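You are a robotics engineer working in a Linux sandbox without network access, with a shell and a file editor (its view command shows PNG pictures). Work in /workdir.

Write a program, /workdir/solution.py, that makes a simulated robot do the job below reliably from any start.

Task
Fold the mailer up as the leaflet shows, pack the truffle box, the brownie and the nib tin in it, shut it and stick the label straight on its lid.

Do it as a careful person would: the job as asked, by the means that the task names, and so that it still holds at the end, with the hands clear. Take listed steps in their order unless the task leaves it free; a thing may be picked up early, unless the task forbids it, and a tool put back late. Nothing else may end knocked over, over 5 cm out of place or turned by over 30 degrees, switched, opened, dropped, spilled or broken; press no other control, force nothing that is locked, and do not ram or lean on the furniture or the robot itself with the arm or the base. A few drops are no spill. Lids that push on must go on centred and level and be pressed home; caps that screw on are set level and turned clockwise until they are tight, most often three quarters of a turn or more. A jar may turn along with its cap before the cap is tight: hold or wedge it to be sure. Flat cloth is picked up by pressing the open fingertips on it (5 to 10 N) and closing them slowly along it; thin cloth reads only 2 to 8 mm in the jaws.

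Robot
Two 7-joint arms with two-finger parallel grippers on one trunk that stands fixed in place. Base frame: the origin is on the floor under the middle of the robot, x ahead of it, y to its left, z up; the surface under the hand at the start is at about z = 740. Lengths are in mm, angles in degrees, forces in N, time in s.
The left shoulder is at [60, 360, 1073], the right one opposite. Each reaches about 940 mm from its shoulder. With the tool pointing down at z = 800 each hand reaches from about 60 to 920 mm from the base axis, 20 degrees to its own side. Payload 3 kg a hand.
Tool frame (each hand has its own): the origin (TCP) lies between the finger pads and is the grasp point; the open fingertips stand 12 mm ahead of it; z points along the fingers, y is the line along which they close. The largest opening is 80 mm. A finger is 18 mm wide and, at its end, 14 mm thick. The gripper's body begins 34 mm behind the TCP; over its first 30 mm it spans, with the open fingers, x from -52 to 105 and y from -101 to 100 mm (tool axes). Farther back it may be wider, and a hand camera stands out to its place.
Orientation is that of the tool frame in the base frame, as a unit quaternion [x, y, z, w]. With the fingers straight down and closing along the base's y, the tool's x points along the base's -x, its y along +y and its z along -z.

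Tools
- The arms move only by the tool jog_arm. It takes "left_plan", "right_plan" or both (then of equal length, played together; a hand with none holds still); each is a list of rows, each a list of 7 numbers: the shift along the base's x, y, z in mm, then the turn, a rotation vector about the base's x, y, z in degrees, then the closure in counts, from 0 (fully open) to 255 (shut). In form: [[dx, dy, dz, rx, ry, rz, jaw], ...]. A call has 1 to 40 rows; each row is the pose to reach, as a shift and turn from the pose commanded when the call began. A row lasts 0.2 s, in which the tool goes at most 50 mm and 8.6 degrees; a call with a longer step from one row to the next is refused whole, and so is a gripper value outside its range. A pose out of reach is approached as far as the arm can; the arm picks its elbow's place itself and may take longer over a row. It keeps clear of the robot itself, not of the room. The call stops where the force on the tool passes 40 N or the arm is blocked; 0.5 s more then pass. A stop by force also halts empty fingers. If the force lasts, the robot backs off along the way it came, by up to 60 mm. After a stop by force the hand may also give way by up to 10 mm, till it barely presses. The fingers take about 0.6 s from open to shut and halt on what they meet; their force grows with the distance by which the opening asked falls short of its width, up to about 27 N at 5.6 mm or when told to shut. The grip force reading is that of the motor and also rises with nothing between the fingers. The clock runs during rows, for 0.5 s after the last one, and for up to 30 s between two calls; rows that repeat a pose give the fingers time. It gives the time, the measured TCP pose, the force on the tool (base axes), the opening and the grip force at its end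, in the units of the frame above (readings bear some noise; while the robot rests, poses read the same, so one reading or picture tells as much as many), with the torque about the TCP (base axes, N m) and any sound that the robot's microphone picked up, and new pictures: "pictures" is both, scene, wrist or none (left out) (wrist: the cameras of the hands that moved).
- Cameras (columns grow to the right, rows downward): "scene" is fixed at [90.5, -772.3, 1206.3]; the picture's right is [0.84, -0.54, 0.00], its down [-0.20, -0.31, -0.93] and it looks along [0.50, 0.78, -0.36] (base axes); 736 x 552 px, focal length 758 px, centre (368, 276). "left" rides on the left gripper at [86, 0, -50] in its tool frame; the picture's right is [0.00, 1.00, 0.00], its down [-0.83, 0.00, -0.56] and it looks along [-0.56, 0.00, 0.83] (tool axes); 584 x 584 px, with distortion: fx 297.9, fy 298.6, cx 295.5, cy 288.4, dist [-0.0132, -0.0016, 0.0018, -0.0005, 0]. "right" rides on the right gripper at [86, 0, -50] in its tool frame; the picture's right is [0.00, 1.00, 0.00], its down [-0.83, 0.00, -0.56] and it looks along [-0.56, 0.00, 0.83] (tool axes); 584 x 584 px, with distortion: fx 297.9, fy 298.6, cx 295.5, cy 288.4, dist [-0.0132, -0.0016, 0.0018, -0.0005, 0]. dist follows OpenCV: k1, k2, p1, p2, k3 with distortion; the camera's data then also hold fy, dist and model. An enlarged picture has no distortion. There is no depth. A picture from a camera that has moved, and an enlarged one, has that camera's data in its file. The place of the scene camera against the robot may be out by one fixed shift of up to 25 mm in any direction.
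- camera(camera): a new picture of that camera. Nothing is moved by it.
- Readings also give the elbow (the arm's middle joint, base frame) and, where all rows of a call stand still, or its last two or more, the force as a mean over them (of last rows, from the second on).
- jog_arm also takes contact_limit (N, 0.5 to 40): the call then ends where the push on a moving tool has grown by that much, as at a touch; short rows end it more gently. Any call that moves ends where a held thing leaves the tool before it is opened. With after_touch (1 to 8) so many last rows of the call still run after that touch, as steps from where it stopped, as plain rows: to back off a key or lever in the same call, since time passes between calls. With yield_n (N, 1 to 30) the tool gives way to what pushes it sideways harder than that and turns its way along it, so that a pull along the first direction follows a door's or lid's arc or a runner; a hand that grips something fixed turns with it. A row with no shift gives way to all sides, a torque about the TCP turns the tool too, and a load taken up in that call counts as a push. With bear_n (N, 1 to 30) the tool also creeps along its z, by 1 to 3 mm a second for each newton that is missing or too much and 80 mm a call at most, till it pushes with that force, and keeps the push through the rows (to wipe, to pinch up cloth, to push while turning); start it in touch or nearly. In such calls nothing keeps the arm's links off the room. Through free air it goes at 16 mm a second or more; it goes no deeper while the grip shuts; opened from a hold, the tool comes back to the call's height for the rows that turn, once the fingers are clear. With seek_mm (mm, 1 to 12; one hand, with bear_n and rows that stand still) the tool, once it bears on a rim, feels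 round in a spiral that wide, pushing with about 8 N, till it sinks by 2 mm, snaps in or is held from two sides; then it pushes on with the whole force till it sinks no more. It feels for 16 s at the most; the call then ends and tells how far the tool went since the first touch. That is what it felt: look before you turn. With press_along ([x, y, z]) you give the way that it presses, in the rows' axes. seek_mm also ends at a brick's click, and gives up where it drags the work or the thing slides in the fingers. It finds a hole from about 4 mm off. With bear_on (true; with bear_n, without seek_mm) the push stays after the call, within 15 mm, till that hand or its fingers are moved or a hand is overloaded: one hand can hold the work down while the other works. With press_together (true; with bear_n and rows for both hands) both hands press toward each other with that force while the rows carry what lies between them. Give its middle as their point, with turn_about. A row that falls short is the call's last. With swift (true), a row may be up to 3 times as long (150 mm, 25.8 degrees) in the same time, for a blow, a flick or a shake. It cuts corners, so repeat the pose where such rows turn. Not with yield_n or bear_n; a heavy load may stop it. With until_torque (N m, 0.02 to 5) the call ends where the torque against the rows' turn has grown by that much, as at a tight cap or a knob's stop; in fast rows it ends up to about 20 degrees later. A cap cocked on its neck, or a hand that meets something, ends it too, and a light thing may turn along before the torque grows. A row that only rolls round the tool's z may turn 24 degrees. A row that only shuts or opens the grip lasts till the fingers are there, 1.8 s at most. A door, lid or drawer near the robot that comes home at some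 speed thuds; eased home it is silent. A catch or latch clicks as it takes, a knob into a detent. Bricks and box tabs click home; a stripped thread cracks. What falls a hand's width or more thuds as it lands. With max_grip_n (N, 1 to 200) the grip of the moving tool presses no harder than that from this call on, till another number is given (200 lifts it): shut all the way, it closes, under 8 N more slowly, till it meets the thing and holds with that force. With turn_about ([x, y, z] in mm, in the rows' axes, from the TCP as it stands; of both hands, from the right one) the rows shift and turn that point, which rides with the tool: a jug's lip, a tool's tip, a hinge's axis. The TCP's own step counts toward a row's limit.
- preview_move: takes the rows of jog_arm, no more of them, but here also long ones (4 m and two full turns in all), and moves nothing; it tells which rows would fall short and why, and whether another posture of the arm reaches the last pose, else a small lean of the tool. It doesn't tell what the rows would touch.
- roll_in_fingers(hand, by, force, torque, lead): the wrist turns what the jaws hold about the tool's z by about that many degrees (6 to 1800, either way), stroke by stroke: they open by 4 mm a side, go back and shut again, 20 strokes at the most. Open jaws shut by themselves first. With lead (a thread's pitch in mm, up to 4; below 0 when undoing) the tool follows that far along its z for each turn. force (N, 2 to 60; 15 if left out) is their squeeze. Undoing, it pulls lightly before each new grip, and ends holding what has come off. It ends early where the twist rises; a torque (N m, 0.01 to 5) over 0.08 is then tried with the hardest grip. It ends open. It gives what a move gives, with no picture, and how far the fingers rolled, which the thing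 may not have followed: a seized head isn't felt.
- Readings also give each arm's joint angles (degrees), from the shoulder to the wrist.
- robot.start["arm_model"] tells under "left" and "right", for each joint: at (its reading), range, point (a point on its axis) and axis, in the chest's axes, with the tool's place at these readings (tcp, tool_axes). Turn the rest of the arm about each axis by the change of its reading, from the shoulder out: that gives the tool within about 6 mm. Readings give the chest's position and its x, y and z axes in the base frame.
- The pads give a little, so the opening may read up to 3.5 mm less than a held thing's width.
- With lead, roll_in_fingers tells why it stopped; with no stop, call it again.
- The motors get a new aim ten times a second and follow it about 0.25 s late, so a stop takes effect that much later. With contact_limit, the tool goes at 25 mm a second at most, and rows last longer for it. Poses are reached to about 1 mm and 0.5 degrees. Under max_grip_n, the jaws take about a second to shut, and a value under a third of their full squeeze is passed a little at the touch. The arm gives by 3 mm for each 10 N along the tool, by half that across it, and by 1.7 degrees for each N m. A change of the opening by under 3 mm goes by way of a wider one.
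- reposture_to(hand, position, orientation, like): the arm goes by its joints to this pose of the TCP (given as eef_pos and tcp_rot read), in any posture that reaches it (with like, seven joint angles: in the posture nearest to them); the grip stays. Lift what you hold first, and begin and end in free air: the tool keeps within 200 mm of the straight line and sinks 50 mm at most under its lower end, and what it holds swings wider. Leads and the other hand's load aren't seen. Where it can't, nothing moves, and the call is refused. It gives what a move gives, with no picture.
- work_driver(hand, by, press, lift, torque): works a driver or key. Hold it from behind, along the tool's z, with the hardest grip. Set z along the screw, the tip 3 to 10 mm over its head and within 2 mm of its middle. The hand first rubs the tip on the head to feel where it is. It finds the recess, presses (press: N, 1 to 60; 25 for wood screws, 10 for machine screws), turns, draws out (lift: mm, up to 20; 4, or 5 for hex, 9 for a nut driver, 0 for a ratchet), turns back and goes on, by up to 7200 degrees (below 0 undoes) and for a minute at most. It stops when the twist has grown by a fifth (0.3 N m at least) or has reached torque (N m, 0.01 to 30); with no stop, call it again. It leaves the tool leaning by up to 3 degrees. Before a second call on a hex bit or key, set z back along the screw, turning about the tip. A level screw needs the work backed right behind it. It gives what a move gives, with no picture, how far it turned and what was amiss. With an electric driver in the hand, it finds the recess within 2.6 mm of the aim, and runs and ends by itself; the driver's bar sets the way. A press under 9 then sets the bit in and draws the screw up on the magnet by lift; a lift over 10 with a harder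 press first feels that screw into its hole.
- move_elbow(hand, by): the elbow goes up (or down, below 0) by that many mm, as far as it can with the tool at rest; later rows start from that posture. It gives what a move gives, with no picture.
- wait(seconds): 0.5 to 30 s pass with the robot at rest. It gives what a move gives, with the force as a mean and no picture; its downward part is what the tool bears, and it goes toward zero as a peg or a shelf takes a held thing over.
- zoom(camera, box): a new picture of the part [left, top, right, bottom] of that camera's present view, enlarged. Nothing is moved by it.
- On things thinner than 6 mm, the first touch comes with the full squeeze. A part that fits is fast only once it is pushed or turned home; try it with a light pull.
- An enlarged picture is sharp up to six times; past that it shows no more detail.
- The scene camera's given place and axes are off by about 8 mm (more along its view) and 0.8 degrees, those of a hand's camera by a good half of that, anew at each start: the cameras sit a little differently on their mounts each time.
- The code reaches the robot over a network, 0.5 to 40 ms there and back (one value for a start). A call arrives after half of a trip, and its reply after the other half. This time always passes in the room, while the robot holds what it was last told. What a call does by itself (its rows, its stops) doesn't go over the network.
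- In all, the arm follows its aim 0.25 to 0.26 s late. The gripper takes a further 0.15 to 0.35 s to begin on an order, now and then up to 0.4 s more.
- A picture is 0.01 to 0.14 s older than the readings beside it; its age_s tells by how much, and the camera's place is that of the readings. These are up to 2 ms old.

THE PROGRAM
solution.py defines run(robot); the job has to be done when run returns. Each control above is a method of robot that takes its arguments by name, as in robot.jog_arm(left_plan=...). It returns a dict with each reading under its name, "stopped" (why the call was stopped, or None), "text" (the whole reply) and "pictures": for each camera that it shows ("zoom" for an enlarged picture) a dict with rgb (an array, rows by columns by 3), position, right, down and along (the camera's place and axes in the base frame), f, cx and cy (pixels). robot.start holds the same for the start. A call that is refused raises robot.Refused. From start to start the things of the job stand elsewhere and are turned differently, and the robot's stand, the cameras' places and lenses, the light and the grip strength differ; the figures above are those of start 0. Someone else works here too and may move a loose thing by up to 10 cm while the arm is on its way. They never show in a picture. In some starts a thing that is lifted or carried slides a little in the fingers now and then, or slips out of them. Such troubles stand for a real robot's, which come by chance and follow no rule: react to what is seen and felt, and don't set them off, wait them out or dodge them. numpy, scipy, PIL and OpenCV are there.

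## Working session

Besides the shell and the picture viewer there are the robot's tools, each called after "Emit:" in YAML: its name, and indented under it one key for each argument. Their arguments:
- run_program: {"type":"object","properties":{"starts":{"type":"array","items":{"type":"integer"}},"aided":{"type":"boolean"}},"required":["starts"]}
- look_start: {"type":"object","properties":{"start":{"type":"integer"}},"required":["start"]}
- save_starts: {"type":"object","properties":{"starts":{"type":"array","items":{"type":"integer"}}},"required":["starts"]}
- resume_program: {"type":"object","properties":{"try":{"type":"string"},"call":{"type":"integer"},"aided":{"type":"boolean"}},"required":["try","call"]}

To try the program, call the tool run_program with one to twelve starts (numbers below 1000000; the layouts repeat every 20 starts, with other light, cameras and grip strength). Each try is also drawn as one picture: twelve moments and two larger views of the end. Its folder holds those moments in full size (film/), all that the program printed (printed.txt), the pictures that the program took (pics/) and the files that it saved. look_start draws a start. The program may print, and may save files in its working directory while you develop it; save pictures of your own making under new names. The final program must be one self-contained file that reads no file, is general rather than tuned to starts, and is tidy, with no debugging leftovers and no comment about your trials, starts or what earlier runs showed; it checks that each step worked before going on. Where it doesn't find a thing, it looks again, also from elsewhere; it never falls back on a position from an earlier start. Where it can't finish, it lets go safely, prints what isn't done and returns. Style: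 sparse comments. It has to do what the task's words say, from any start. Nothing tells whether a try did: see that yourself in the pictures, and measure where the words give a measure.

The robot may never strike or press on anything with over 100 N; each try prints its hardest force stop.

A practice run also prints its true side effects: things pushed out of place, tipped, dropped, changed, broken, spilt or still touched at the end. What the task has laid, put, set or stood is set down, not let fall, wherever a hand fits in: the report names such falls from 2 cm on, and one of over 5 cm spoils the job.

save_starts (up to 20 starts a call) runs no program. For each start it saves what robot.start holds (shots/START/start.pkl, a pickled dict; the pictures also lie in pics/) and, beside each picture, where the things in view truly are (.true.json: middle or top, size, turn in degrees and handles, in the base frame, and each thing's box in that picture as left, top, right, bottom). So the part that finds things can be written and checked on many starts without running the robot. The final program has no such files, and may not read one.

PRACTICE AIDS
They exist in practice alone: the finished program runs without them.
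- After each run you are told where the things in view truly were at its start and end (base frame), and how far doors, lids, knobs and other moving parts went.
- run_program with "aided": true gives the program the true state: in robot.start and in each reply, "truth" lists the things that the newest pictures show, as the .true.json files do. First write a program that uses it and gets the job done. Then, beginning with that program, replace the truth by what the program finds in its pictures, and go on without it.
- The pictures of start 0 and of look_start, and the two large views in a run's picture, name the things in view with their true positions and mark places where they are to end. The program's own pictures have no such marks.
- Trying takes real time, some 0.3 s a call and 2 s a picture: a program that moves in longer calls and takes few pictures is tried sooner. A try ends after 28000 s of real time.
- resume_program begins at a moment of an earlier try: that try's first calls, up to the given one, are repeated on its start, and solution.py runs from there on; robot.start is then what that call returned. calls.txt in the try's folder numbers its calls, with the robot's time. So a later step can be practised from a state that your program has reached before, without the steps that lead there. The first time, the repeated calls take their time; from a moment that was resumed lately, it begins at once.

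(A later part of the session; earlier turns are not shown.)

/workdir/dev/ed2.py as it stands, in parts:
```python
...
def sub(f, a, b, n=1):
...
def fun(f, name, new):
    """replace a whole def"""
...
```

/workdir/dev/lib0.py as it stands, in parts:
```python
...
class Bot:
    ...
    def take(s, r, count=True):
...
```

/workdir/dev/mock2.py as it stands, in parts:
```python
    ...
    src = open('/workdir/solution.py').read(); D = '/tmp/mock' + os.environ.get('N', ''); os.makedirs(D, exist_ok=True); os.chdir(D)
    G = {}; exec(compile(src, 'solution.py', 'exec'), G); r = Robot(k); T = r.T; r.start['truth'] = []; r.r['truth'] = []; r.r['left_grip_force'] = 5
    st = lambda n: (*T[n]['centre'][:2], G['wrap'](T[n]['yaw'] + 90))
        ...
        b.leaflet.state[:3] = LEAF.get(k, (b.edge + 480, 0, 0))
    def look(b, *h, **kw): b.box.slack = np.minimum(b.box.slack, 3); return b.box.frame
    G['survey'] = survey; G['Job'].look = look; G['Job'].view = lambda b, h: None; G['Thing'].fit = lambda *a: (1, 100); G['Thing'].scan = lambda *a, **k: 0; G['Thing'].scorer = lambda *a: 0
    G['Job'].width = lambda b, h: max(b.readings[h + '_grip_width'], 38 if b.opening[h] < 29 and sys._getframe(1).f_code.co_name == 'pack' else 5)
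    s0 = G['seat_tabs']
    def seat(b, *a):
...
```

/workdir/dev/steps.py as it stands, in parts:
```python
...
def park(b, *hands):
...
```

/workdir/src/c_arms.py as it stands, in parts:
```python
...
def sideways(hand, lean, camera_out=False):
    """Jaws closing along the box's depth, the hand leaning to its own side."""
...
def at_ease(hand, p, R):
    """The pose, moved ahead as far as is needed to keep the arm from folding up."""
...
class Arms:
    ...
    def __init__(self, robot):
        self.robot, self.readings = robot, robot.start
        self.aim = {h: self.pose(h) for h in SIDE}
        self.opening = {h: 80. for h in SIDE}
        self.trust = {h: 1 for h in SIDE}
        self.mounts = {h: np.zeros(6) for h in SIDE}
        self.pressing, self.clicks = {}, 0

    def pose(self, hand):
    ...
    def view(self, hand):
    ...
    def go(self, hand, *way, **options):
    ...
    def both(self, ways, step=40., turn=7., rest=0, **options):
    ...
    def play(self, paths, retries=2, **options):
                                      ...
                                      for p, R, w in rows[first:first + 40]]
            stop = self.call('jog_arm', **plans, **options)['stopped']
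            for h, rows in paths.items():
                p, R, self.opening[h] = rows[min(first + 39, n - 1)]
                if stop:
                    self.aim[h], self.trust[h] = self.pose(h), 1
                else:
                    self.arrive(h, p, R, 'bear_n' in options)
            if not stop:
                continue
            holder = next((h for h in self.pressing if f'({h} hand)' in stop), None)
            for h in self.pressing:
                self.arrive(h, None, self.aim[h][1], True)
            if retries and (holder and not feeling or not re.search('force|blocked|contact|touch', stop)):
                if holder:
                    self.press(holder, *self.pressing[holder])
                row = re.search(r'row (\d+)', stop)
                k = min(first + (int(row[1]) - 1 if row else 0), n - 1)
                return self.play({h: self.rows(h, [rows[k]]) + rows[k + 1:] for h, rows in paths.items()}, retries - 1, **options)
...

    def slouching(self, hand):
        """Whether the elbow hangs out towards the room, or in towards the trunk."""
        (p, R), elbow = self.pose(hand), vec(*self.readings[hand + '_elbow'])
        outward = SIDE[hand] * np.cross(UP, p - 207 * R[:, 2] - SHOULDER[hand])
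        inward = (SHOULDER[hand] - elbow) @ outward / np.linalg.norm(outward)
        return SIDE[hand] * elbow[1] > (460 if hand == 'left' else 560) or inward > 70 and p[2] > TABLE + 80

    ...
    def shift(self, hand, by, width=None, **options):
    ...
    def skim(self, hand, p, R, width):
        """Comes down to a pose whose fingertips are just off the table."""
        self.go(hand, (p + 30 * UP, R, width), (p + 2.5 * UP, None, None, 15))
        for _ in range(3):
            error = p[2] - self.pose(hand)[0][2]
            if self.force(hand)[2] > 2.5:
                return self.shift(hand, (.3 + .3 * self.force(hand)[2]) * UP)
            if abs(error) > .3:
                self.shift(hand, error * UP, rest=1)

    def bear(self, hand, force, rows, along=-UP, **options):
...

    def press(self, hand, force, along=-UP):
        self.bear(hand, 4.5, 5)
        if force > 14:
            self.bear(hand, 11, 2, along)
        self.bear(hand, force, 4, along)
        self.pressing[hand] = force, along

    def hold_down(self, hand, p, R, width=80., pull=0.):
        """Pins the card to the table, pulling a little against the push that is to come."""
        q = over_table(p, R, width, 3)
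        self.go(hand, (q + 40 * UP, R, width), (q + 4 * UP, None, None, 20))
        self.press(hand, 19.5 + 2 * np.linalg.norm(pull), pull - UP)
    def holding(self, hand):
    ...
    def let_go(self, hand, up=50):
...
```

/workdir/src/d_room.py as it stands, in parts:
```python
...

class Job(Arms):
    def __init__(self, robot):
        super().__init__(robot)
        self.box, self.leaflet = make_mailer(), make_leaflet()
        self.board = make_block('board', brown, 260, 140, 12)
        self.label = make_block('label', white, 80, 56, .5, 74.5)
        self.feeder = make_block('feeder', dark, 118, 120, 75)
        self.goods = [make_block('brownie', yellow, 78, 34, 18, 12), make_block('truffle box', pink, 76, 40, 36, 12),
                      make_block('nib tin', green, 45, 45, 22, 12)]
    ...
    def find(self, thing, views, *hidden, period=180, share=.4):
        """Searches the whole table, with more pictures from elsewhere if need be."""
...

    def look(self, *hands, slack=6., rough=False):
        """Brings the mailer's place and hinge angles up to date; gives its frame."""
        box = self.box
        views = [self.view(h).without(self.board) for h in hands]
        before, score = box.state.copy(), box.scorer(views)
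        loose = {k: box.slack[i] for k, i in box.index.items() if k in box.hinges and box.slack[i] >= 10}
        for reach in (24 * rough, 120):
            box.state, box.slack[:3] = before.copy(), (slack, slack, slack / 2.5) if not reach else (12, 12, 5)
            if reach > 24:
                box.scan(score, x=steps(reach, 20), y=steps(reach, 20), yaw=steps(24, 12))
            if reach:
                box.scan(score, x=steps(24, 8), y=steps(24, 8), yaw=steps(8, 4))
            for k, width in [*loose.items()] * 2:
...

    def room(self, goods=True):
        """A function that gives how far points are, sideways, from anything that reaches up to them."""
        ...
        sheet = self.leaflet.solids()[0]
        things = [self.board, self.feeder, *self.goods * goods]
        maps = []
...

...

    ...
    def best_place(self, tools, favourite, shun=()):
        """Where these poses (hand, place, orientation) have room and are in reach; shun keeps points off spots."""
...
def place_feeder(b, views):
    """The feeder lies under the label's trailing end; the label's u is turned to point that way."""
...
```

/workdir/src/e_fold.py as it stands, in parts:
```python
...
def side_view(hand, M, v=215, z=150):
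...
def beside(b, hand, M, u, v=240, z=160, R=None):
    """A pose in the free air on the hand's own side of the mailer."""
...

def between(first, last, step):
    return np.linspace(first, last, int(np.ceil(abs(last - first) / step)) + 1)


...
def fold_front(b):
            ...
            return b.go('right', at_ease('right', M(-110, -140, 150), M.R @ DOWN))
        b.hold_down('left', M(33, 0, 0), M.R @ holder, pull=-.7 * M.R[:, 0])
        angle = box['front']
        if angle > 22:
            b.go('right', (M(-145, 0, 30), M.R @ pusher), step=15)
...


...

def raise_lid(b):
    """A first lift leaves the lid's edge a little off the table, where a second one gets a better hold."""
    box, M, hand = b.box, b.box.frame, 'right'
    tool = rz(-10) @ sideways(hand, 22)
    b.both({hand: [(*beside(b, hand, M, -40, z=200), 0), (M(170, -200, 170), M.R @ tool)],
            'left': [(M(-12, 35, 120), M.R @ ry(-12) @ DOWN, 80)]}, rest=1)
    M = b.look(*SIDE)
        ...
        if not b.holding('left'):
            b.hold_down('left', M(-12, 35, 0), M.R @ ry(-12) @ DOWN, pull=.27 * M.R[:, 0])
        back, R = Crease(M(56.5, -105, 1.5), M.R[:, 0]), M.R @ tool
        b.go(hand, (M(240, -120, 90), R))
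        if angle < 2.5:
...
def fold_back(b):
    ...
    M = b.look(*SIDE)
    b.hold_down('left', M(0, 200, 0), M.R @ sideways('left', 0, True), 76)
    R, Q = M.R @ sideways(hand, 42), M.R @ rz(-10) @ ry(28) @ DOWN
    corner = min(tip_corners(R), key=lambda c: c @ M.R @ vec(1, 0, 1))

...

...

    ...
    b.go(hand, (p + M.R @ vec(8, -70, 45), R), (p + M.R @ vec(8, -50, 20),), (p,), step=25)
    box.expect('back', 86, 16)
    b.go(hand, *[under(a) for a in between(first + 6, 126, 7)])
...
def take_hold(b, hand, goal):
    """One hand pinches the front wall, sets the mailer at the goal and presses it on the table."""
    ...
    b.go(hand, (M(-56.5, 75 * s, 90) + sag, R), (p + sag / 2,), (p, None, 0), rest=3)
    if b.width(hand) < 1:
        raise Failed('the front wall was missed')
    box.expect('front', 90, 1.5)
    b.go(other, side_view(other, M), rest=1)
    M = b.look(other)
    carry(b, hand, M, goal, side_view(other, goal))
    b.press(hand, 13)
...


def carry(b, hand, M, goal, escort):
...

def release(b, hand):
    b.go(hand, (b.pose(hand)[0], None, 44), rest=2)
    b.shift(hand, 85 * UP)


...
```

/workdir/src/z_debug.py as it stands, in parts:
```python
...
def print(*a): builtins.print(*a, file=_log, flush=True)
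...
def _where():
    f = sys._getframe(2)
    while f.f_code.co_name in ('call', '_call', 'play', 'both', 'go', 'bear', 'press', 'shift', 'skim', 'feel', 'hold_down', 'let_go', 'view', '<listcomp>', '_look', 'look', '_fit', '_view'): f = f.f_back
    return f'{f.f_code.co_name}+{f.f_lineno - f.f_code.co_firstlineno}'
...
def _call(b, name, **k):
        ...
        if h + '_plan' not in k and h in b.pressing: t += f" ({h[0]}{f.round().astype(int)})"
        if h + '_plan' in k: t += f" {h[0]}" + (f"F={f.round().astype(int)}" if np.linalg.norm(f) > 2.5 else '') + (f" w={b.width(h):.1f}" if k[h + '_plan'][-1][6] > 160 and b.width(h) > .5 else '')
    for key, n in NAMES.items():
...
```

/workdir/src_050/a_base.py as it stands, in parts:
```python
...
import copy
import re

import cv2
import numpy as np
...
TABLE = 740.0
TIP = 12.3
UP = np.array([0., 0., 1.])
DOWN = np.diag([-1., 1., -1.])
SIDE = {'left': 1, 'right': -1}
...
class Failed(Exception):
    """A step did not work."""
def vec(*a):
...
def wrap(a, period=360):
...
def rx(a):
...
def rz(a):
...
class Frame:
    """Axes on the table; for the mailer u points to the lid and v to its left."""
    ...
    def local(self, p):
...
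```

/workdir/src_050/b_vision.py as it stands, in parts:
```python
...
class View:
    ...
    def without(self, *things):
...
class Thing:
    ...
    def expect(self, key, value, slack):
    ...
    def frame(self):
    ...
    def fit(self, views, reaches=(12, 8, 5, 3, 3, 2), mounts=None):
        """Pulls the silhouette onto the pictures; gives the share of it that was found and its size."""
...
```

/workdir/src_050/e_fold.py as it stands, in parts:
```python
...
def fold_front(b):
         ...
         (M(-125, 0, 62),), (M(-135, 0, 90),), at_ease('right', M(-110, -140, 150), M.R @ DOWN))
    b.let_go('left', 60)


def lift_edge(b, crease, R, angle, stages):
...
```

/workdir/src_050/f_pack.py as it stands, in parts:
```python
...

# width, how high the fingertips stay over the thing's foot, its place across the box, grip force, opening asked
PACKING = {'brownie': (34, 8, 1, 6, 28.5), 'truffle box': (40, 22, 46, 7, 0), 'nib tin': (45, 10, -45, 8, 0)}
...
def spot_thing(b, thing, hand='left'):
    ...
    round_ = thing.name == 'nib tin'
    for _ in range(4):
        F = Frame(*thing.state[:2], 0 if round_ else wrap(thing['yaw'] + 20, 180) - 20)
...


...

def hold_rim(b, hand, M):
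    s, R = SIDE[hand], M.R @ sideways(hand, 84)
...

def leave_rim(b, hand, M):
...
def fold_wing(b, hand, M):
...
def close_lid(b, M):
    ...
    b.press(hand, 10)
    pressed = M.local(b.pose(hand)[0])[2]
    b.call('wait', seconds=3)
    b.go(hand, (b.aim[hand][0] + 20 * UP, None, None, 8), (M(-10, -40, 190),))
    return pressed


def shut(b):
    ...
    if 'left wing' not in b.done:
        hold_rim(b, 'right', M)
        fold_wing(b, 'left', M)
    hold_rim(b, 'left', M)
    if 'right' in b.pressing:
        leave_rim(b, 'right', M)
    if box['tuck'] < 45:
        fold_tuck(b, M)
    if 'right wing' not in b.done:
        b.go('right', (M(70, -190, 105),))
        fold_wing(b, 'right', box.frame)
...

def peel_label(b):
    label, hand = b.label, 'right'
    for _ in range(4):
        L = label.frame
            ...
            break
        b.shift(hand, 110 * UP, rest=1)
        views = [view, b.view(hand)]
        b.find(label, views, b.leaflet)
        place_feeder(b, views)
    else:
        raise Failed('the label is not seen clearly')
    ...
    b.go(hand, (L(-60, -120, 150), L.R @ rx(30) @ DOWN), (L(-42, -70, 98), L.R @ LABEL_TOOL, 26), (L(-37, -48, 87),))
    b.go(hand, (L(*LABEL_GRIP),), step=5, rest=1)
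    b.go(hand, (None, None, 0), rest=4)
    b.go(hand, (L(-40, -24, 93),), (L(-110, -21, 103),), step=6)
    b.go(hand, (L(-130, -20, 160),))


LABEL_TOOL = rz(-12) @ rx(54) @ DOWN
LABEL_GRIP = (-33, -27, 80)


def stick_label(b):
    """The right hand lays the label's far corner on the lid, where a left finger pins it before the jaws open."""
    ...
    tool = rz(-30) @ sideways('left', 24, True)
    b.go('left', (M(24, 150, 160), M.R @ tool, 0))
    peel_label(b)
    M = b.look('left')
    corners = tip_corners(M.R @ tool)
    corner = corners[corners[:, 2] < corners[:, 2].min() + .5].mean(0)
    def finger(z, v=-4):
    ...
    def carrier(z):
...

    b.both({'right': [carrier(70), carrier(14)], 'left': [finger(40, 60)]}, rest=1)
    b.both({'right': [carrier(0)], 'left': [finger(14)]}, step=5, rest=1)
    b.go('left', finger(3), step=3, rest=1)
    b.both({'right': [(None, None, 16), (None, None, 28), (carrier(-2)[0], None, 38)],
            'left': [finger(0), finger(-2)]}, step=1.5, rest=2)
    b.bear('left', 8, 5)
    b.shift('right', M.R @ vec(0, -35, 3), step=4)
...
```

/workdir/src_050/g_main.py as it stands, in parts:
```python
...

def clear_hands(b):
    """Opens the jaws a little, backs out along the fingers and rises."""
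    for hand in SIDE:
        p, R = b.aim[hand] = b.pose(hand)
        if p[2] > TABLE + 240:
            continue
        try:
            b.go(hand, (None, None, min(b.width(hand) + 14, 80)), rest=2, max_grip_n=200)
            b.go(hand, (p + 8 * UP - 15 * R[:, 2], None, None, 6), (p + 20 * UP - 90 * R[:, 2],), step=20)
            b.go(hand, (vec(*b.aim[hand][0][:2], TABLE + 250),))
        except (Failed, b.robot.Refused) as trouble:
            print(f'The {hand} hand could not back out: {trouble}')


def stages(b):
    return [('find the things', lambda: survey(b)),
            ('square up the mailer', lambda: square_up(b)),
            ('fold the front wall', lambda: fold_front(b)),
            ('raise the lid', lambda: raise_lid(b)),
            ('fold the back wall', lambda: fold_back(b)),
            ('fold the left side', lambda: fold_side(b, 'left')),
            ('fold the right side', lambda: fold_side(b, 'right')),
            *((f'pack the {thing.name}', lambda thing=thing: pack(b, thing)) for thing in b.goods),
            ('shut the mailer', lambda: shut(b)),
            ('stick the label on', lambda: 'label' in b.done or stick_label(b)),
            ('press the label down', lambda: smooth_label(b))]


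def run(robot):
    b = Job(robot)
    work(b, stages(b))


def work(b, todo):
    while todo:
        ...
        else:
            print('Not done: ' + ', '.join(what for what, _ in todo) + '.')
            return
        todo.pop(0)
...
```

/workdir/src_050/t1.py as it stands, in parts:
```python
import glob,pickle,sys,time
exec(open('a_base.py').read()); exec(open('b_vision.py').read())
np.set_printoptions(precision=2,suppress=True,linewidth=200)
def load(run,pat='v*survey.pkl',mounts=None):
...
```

```bash
cd /workdir/dev; python3 - <<'E'
from ed2 import *
# arms
sub('c_arms.py', "self.pressing, self.clicks = {}, 0", "self.pressing, self.load, self.clicks = {}, {}, 0")
fun('c_arms.py', 'press', '''
    def press(self, hand, force, along=-UP):
        lowest = self.pose(hand)[0][2] - 13
        for _ in range(3):
            self.bear(hand, 4.5, 5)
            if self.pose(hand)[0][2] < lowest:
                raise Failed(f'the {hand} hand finds nothing to press on')
            if (force < 14 or self.bear(hand, 11, 2, along)) and self.bear(hand, force, 4, along):
                break
        self.pressing[hand] = force, along
''')
sub('c_arms.py', """            if not stop:
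                continue
            holder""", """            self.check_loads()
            if not stop:
                continue
            holder""")
sub('c_arms.py', """    def slouching(self, hand):""", """    def take(self, hand, name, least):
        \"\"\"From now on the hand should hold this, and so be open by the least width or more.\"\"\"
        if self.width(hand) < least:
            raise Failed(f'the {name} was missed')
        self.load[hand] = name, least, self.aim[hand]

    def check_loads(self):
        for hand, (name, least, _) in list(self.load.items()):
            if self.width(hand) < least:
                del self.load[hand]
                raise Failed(f'the {name} slipped out of the fingers')

    def slouching(self, hand):""")
# room
sub('d_room.py', """    def room(self, goods=True):""", """    def look_again(self, *hands):
        \"\"\"Makes sure that the mailer was not moved while a hand was on its way to it.\"\"\"
        before = self.box.state[:3].copy()
        M = self.look(*hands, slack=4)
        if np.abs(self.box.state[:3] - before).max() > 11:
            raise Failed('the mailer has been moved')
        return M

    def unpacked(self):
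        return [t for t in self.goods if not within(self.box.frame, t)]

    def room(self, goods=True):""")
sub('d_room.py', "*self.goods * goods]", "*self.unpacked() * goods]")
sub('d_room.py', """class Job(Arms):""", """def within(M, thing):
    return bool(np.all(np.abs(M.local(thing.frame.origin)[:2]) < (56, 92)))


class Job(Arms):""")
# folding
sub('e_fold.py', """pull=-.7 * M.R[:, 0])
""", """pull=-.7 * M.R[:, 0])
        M = b.look_again('right')
""")
sub('e_fold.py', """pull=.27 * M.R[:, 0])
""", """pull=.27 * M.R[:, 0])
            M = b.look_again(hand)
""")
sub('e_fold.py', """    box, M, hand = b.box, b.box.frame, 'right'
    if b.holding('left'):
        b.let_go('left', 120)
""", """    raise_lid(b)
    box, M, hand = b.box, b.box.frame, 'right'
    if 'left' in b.pressing:
        b.let_go('left', 120)
""")
sub('e_fold.py', """sideways('left', 0, True), 76)
""", """sideways('left', 0, True), 76)
    M = b.look_again(hand)
""")
sub('e_fold.py', "box.expect('back', 86, 16)", "box.expect('back', 70, 22)")
sub('e_fold.py', """    if b.width(hand) < 1:
        raise Failed('the front wall was missed')
""", """    b.take(hand, 'front wall', 1)
""")
sub('e_fold.py', """    M = b.look(other)
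    carry(""", """    M = b.look_again(other)
    carry(""")
sub('e_fold.py', """def release(b, hand):
""", """def release(b, hand):
    del b.load[hand]
""")
sub('g_main.py', """            ('raise the lid', lambda: raise_lid(b)),
""", "")
# packing
s = open('/workdir/src/f_pack.py').read()
a, z = s.index('# width, how high'), s.index('def hold_rim')
s = s[:a] + '''# width, fingertips' height over the thing's foot, its place across the box, grip force, opening asked, least opening
PACKING = {'brownie': (34, 8, 1, 6, 28.5, 29.2), 'truffle box': (40, 22, 46, 7, 0, 30), 'nib tin': (45, 10, -45, 8, 0, 36)}
CORNERS = [(56, 138), (-56, 98)]
LABEL_TOOL = rz(-12) @ rx(54) @ DOWN


def packing_place(b):
    tools = [(h, (u, v * s, z), sideways(h, lean)) for h, s in SIDE.items() for u, v, z, lean in
             ((-5, 107, 73, 84), (-5, 187, 100, 84), (116, 162, 92, 78), (116, 128, 92, 78), (58, 90, 92, 78))]
    return b.best_place(tools, (470, 10, 0), [(u, v, t.state[:2], 150) for t in b.unpacked() for u, v in CORNERS])


def lane(b, p):
    """The left hand's way from the mailer's front round its lid towards a point."""
    M = b.box.frame
    u, v, _ = M.local(p)
    return [beside(b, 'left', M, -45, 265, 130, M.R @ DOWN), beside(b, 'left', M, u, max(v, 265), 135, M.R @ DOWN)]


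def grip_frame(b, thing):
    """How the hand stands over a thing; in the mailer it has to keep off the lid."""
    M, long = b.box.frame, thing.name != 'nib tin'
    if not within(M, thing):
        return Frame(*thing.state[:2], long * (wrap(thing['yaw'] + 20, 180) - 20))
    u, v, _ = M.local(thing.frame.origin)
    return Frame(*M(min(u, 4), v, 0)[:2], M.yaw + long * np.clip(wrap(thing['yaw'] - M.yaw, 180), -8, 8))


def seen(thing, views, share=.4):
    """Whether the thing is about where it was; its place is brought up to date."""
    before = thing.state.copy()
    thing.slack[:] = 10, 10, 10 * (thing.name != 'nib tin'), 0, 0
    if thing.fit(views, (20, 14, 8, 5, 3, 3))[0] > share and np.linalg.norm(thing.state[:2] - before[:2]) < 20:
        return True
    thing.state = before
    return False


def seek(b, thing):
    views = [b.view('left')] + park(b)
    b.find(thing, views, share=.2)
    on_board = np.all(np.abs(b.board.frame.local(thing.frame.origin))[:2] < (130, 70))
    thing.expect('z', 3 if within(b.box.frame, thing) else 12 * on_board, 0)
    b.look(views=park(b))


def make_room(b, thing):
    """Moves the mailer off a thing that lies too close for the hand."""
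    M = b.box.frame
    if not within(M, thing) and min(np.linalg.norm(M(u, v, 0)[:2] - thing.state[:2]) for u, v in CORNERS) < 120:
        take_hold(b, 'right', packing_place(b))
        release(b, 'right')


def pick_up(b, thing):
    hand = 'left'
    width, grip, _, force, asked, least = PACKING[thing.name]
    for _ in range(4):
        make_room(b, thing)
        b.both({hand: lane(b, thing.frame.origin), 'right': [(*side_view('right', b.box.frame, 275, 170), 80)]})
        for height in (140, thing['z'] + grip + 62):
            F = grip_frame(b, thing)
            b.go(hand, (F(-5, 0, height), F.R @ DOWN, 80), rest=1)
            if not seen(thing, [b.view(hand)]):
                seek(b, thing)
                break
        else:
            break
    else:
        raise Failed(f'the {thing.name} is not seen clearly')
    F = grip_frame(b, thing)
    p = F(-5, 0, thing['z'] + grip + TIP)
    b.go(hand, (p + 40 * UP, F.R @ DOWN, width + 22), rest=2)
    if not b.go(hand, (p,), step=5, rest=1, contact_limit=5):
        raise Failed(f'the fingers do not get round the {thing.name}')
    b.go(hand, (None, None, width + 4), rest=1)
    b.go(hand, (None, None, asked), rest=7, max_grip_n=force)
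    b.take(hand, thing.name, least)
    b.go(hand, (p + 15 * UP, None, None, 8), (F(-5, 0, 135),), step=30)


def set_down(b, thing):
    hand, M = 'left', b.box.frame
    width, grip, v = PACKING[thing.name][:3]
    way = [] if abs(M.local(b.aim[hand][0])[1]) < 92 else lane(b, b.aim[hand][0])[::-1]
    b.both({hand: [*way, (M(-30, v, 125), M.R @ DOWN)], 'right': [side_view('right', M, 275, 170)]}, step=30, rest=1)
    M = b.look_again('right')
    p, held = b.pose(hand)[0], vec(-5, 0, grip + TIP)
    thing.state[:] = *(p - M.R @ held)[:2], M.yaw, p[2] - held[2] - TABLE, 0
    thing.slack[:] = 5, 5, 2 * (thing.name != 'nib tin'), 4, 6
    if thing.fit([b.view(hand), b.view('right')], (20, 12, 8, 5, 3))[0] > .35:
        held = (p - thing.frame(0, 0, thing['z'])) @ M.R
    u, z = np.clip(4 + held[0], -14, -1), max(4 + held[2], 19.5 + TIP, (22.5 + TIP) * (thing.name != 'brownie'))
    thing.state[:] = *M(u - held[0], v, 0)[:2], M.yaw, 3, 0
    b.go(hand, (M(u, v, 110), M.R @ DOWN), rest=1)
    b.go(hand, (M(u, v, z),), step=5, rest=1, contact_limit=4)
    if M.local(b.pose(hand)[0])[2] > z + 12:
        raise Failed(f'the {thing.name} does not go in')
    del b.load[hand]
    b.go(hand, (None, None, width + 7), rest=3, max_grip_n=200)
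    b.go(hand, (M(u, v, 95),), (M(-8, v, 135), None, 80), step=25, rest=1)
    there = seen(thing, [b.view(hand)], .3)
    if not (there and within(b.look('right'), thing)):
        raise Failed(f'the {thing.name} is not seen in the mailer')
    b.go(hand, beside(b, hand, M, -45, 200, 135))


def pack(b, thing):
    if 'left' not in b.load:
        pick_up(b, thing)
    set_down(b, thing)


''' + s[z:]
s = s.replace("""LABEL_TOOL = rz(-12) @ rx(54) @ DOWN
LABEL_GRIP = (-33, -27, 80)


""", "").replace("L(*LABEL_GRIP)", "L(-33, -27, 80)")
s = s.replace("""    pressed = M.local(b.pose(hand)[0])[2]
""", "").replace("    return pressed\n", "")
s = s.replace("""        hold_rim(b, 'right', M)
        fold_wing(b, 'left', M)
    hold_rim(b, 'left', M)
    if 'right' in b.pressing:
        leave_rim(b, 'right', M)
""", """        hold_rim(b, 'right', M)
        M = b.look_again('left')
        fold_wing(b, 'left', M)
    hold_rim(b, 'left', M)
    if 'right' in b.pressing:
        leave_rim(b, 'right', M)
    else:
        M = b.look_again('right')
""").replace("< 175:", "< 168:")
s = s.replace("""    b.go(hand, (None, None, 0), rest=4)
    b.go(hand, (L(-40, -24, 93),)""", """    b.go(hand, (None, None, 0), rest=4)
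    b.take(hand, 'label', -1)
    b.go(hand, (L(-40, -24, 93),)""")
s = s.replace("""    peel_label(b)
    M = b.look('left')
""", """    if 'right' not in b.load:
        peel_label(b)
    M = b.look('left')
""")
s = s.replace("""    b.both({'right': [carrier(70), carrier(14)], 'left': [finger(40, 60)]}, rest=1)
    b.both({'right': [carrier(0)], 'left': [finger(14)]}, step=5, rest=1)
""", """    b.go('right', carrier(70), carrier(30), rest=1)
    M = b.look_again('left')
    b.both({'right': [carrier(14)], 'left': [finger(40, 60)]}, rest=1)
    b.both({'right': [carrier(0)], 'left': [finger(14)]}, step=5, rest=1)
""")
s = s.replace("""    b.go('left', finger(3), step=3, rest=1)
""", """    b.go('left', finger(3), step=3, rest=1)
    del b.load['right']
    b.done.add('label')
""").replace("""    b.let_go('left', 60)
    b.done.add('label')
""", """    b.let_go('left', 60)
""")
s = s.replace("""        b.shift(hand, 110 * UP, rest=1)
        views = [view, b.view(hand)]
        b.find(label, views, b.leaflet)
        place_feeder(b, views)
""", """        views = [view] + park(b)
        b.find(label, views, b.leaflet)
        place_feeder(b, views)
        park(b)
""")
s = s.replace("""    b.go('left', (M(24, 150, 160), M.R @ tool, 0))
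    if 'right' not in b.load:
        peel_label(b)
""", """    if 'right' not in b.load:
        peel_label(b)
    b.go('left', (M(24, 150, 160), M.R @ tool, 0), rest=1)
""")
open('/workdir/src/f_pack.py', 'w').write(s)
sub('d_room.py', "def look(self, *hands, slack=6., rough=False):", "def look(self, *hands, views=(), slack=6., rough=False):")
sub('d_room.py', "views = [self.view(h).without(self.board) for h in hands]", "views = [view.without(self.board) for view in [*views, *map(self.view, hands)]]")
sub('e_fold.py', """def between(first""", """def park(b):
    \"\"\"Lifts both hands over everything, to either side of the mailer; gives their views.\"\"\"
    b.both({h: [(vec(*p[:2], max(p[2], TABLE + 290)),), side_view(h, b.box.frame, 210, 290)] for h, (p, _) in b.aim.items()}, rest=1)
    return [b.view(h) for h in SIDE]


def between(first""")
fun('g_main.py', 'clear_hands', '''
def clear_hands(b):
    """Lets go of the mailer, backs out along the fingers and looks at it from above."""
    for hand in SIDE:
        p, R = b.aim[hand] = b.pose(hand)
        if b.load.get(hand, [None])[0] == 'front wall':
            del b.load[hand]
        with tolerated(b, f'back the {hand} hand out'):
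            if hand not in b.load:
                b.go(hand, (None, None, min(b.width(hand) + 14, 80)), rest=2, max_grip_n=200)
            if p[2] < TABLE + 240:
                b.go(hand, (p + 8 * UP - 10 * R[:, 2], None, None, 6), at_ease(hand, p + 30 * UP - 80 * R[:, 2], R), step=20)
    if b.edge:
        with tolerated(b, 'look at the mailer'):
            b.look(views=park(b), rough=True)


@contextmanager
def tolerated(b, what):
    try:
        yield
    except (Failed, b.robot.Refused) as trouble:
        print(f'Could not {what}: {trouble}')


def put_back(b):
    """Sets what is still in a hand down where it came from."""
    for hand, (name, _, (p, R)) in list(b.load.items()):
        with tolerated(b, f'put the {name} back'):
            b.go(hand, (vec(*p[:2], TABLE + 290), R), (p + 50 * UP,))
            b.go(hand, (p,), step=5, contact_limit=4)
            del b.load[hand]
            clear_hands(b)
''')
sub('a_base.py', "import re\n", "import re\nfrom contextlib import contextmanager\n")
sub('g_main.py', "for _ in range(3):", "for _ in range(4):")
sub('g_main.py', """        else:
            print('Not done""", """        else:
            put_back(b)
            print('Not done""")
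sub('z_debug.py', """f" w={b.width(h):.1f}" if k[h + '_plan'][-1][6] > 160 and b.width(h) > .5 else '')""", """f" w={b.width(h):.1f}" if k[h + '_plan'][-1][6] > 160 and b.width(h) > .5 and abs(b.width(h) - 80 * (1 - k[h + '_plan'][-1][6] / 255)) > .6 else '')""")
sub('z_debug.py', "'_look', 'look',", "'_look', 'look', 'look_again', 'seen',")
sub('../dev/mock2.py', "38 if b.opening[h] < 29 and sys._getframe(1).f_code.co_name == 'pack' else 5", "38 if b.opening[h] < 29 and sys._getframe(1).f_code.co_name in ('take', 'check_loads') else 5")
sub('../dev/mock2.py', "def look(b, *h, **kw): b.box.slack", "def look(b, *h, **kw):\n        if b.box['front'] == 52: b.box.state[4] = 76\n        if b.box['back'] == 70: b.box.state[5] = 88\n        b.box.slack")
sub('../dev/mock2.py', "3); return b.box.frame", "3)\n        return b.box.frame")
E
cd /workdir; ./mk; cd dev; sed -i "s/r.r\['left_grip_force'\] = 5/r.r['left_grip_force'] = 5; r.r['left_elbow'] = [60, 360, 1400]; r.r['right_elbow'] = [60, -360, 1400]/" mock2.py; time FAST=1 python3 mock2.py 4 6 13 19 2>&1 | cut -c1-200 | tail -60
```

```text
--- layout 4
29 {'hands': 11}
109 {'hands': 10}
148 {'hands': 10}
256 {'hands': 9}
257 {'hands': 11}
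   place [476 -12   5] edge 332 card 28 hand (28, 3) reach 363 643
   place [ 488 -132    0] edge 332 card 60 hand (28, 5) reach 296 534
   place [476  96   0] edge 332 card 28 hand (32, 5) reach 294 513
   place [464  12   5] edge 332 card 103 hand (25, 7) reach 346 506 shun -1
Done.
 276 calls 546 s
--- layout 6
34 {'hands': 11}
114 {'hands': 10}
153 {'hands': 10}
261 {'hands': 9}
262 {'hands': 11}
   place [474 -12   0] edge 282 card 16 hand (46, 5) reach 377 652
   place [474 -36   0] edge 282 card 70 hand (25, 9) reach 300 497
   place [498 120   5] edge 282 card 44 hand (30, 5) reach 298 564
   place [462  72   5] edge 282 card 99 hand (24, 7) reach 355 514 shun -2
Done.
 281 calls 557 s
--- layout 13
29 {'hands': 11}
109 {'hands': 10}
148 {'hands': 10}
256 {'hands': 9}
257 {'hands': 11}
   place [426 -12   0] edge 282 card 32 hand (24, 3) reach 335 612
   place [ 462 -108  -10] edge 282 card 21 hand (24, 9) reach 259 554
   place [486  72   5] edge 282 card 28 hand (24, 9) reach 302 540
   place [390  36   0] edge 282 card 93 hand (32, 7) reach 311 417 shun 1
Done.
 276 calls 542 s
--- layout 19
24 {'hands': 11}
104 {'hands': 10}
143 {'hands': 10}
251 {'hands': 9}
252 {'hands': 11}
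   place [490 -12   5] edge 382 card 84 hand (44, 4) reach 376 655
   place [478 -24   0] edge 382 card 156 hand (33, 5) reach 301 499
   place [478  24   0] edge 382 card 183 hand (35, 5) reach 301 499
   place [466  12   0] edge 382 card 224 hand (52, 7) reach 376 482 shun 99
Done.
 271 calls 533 s
real	0m25.879s
user	0m24.903s
sys	0m0.853s
```

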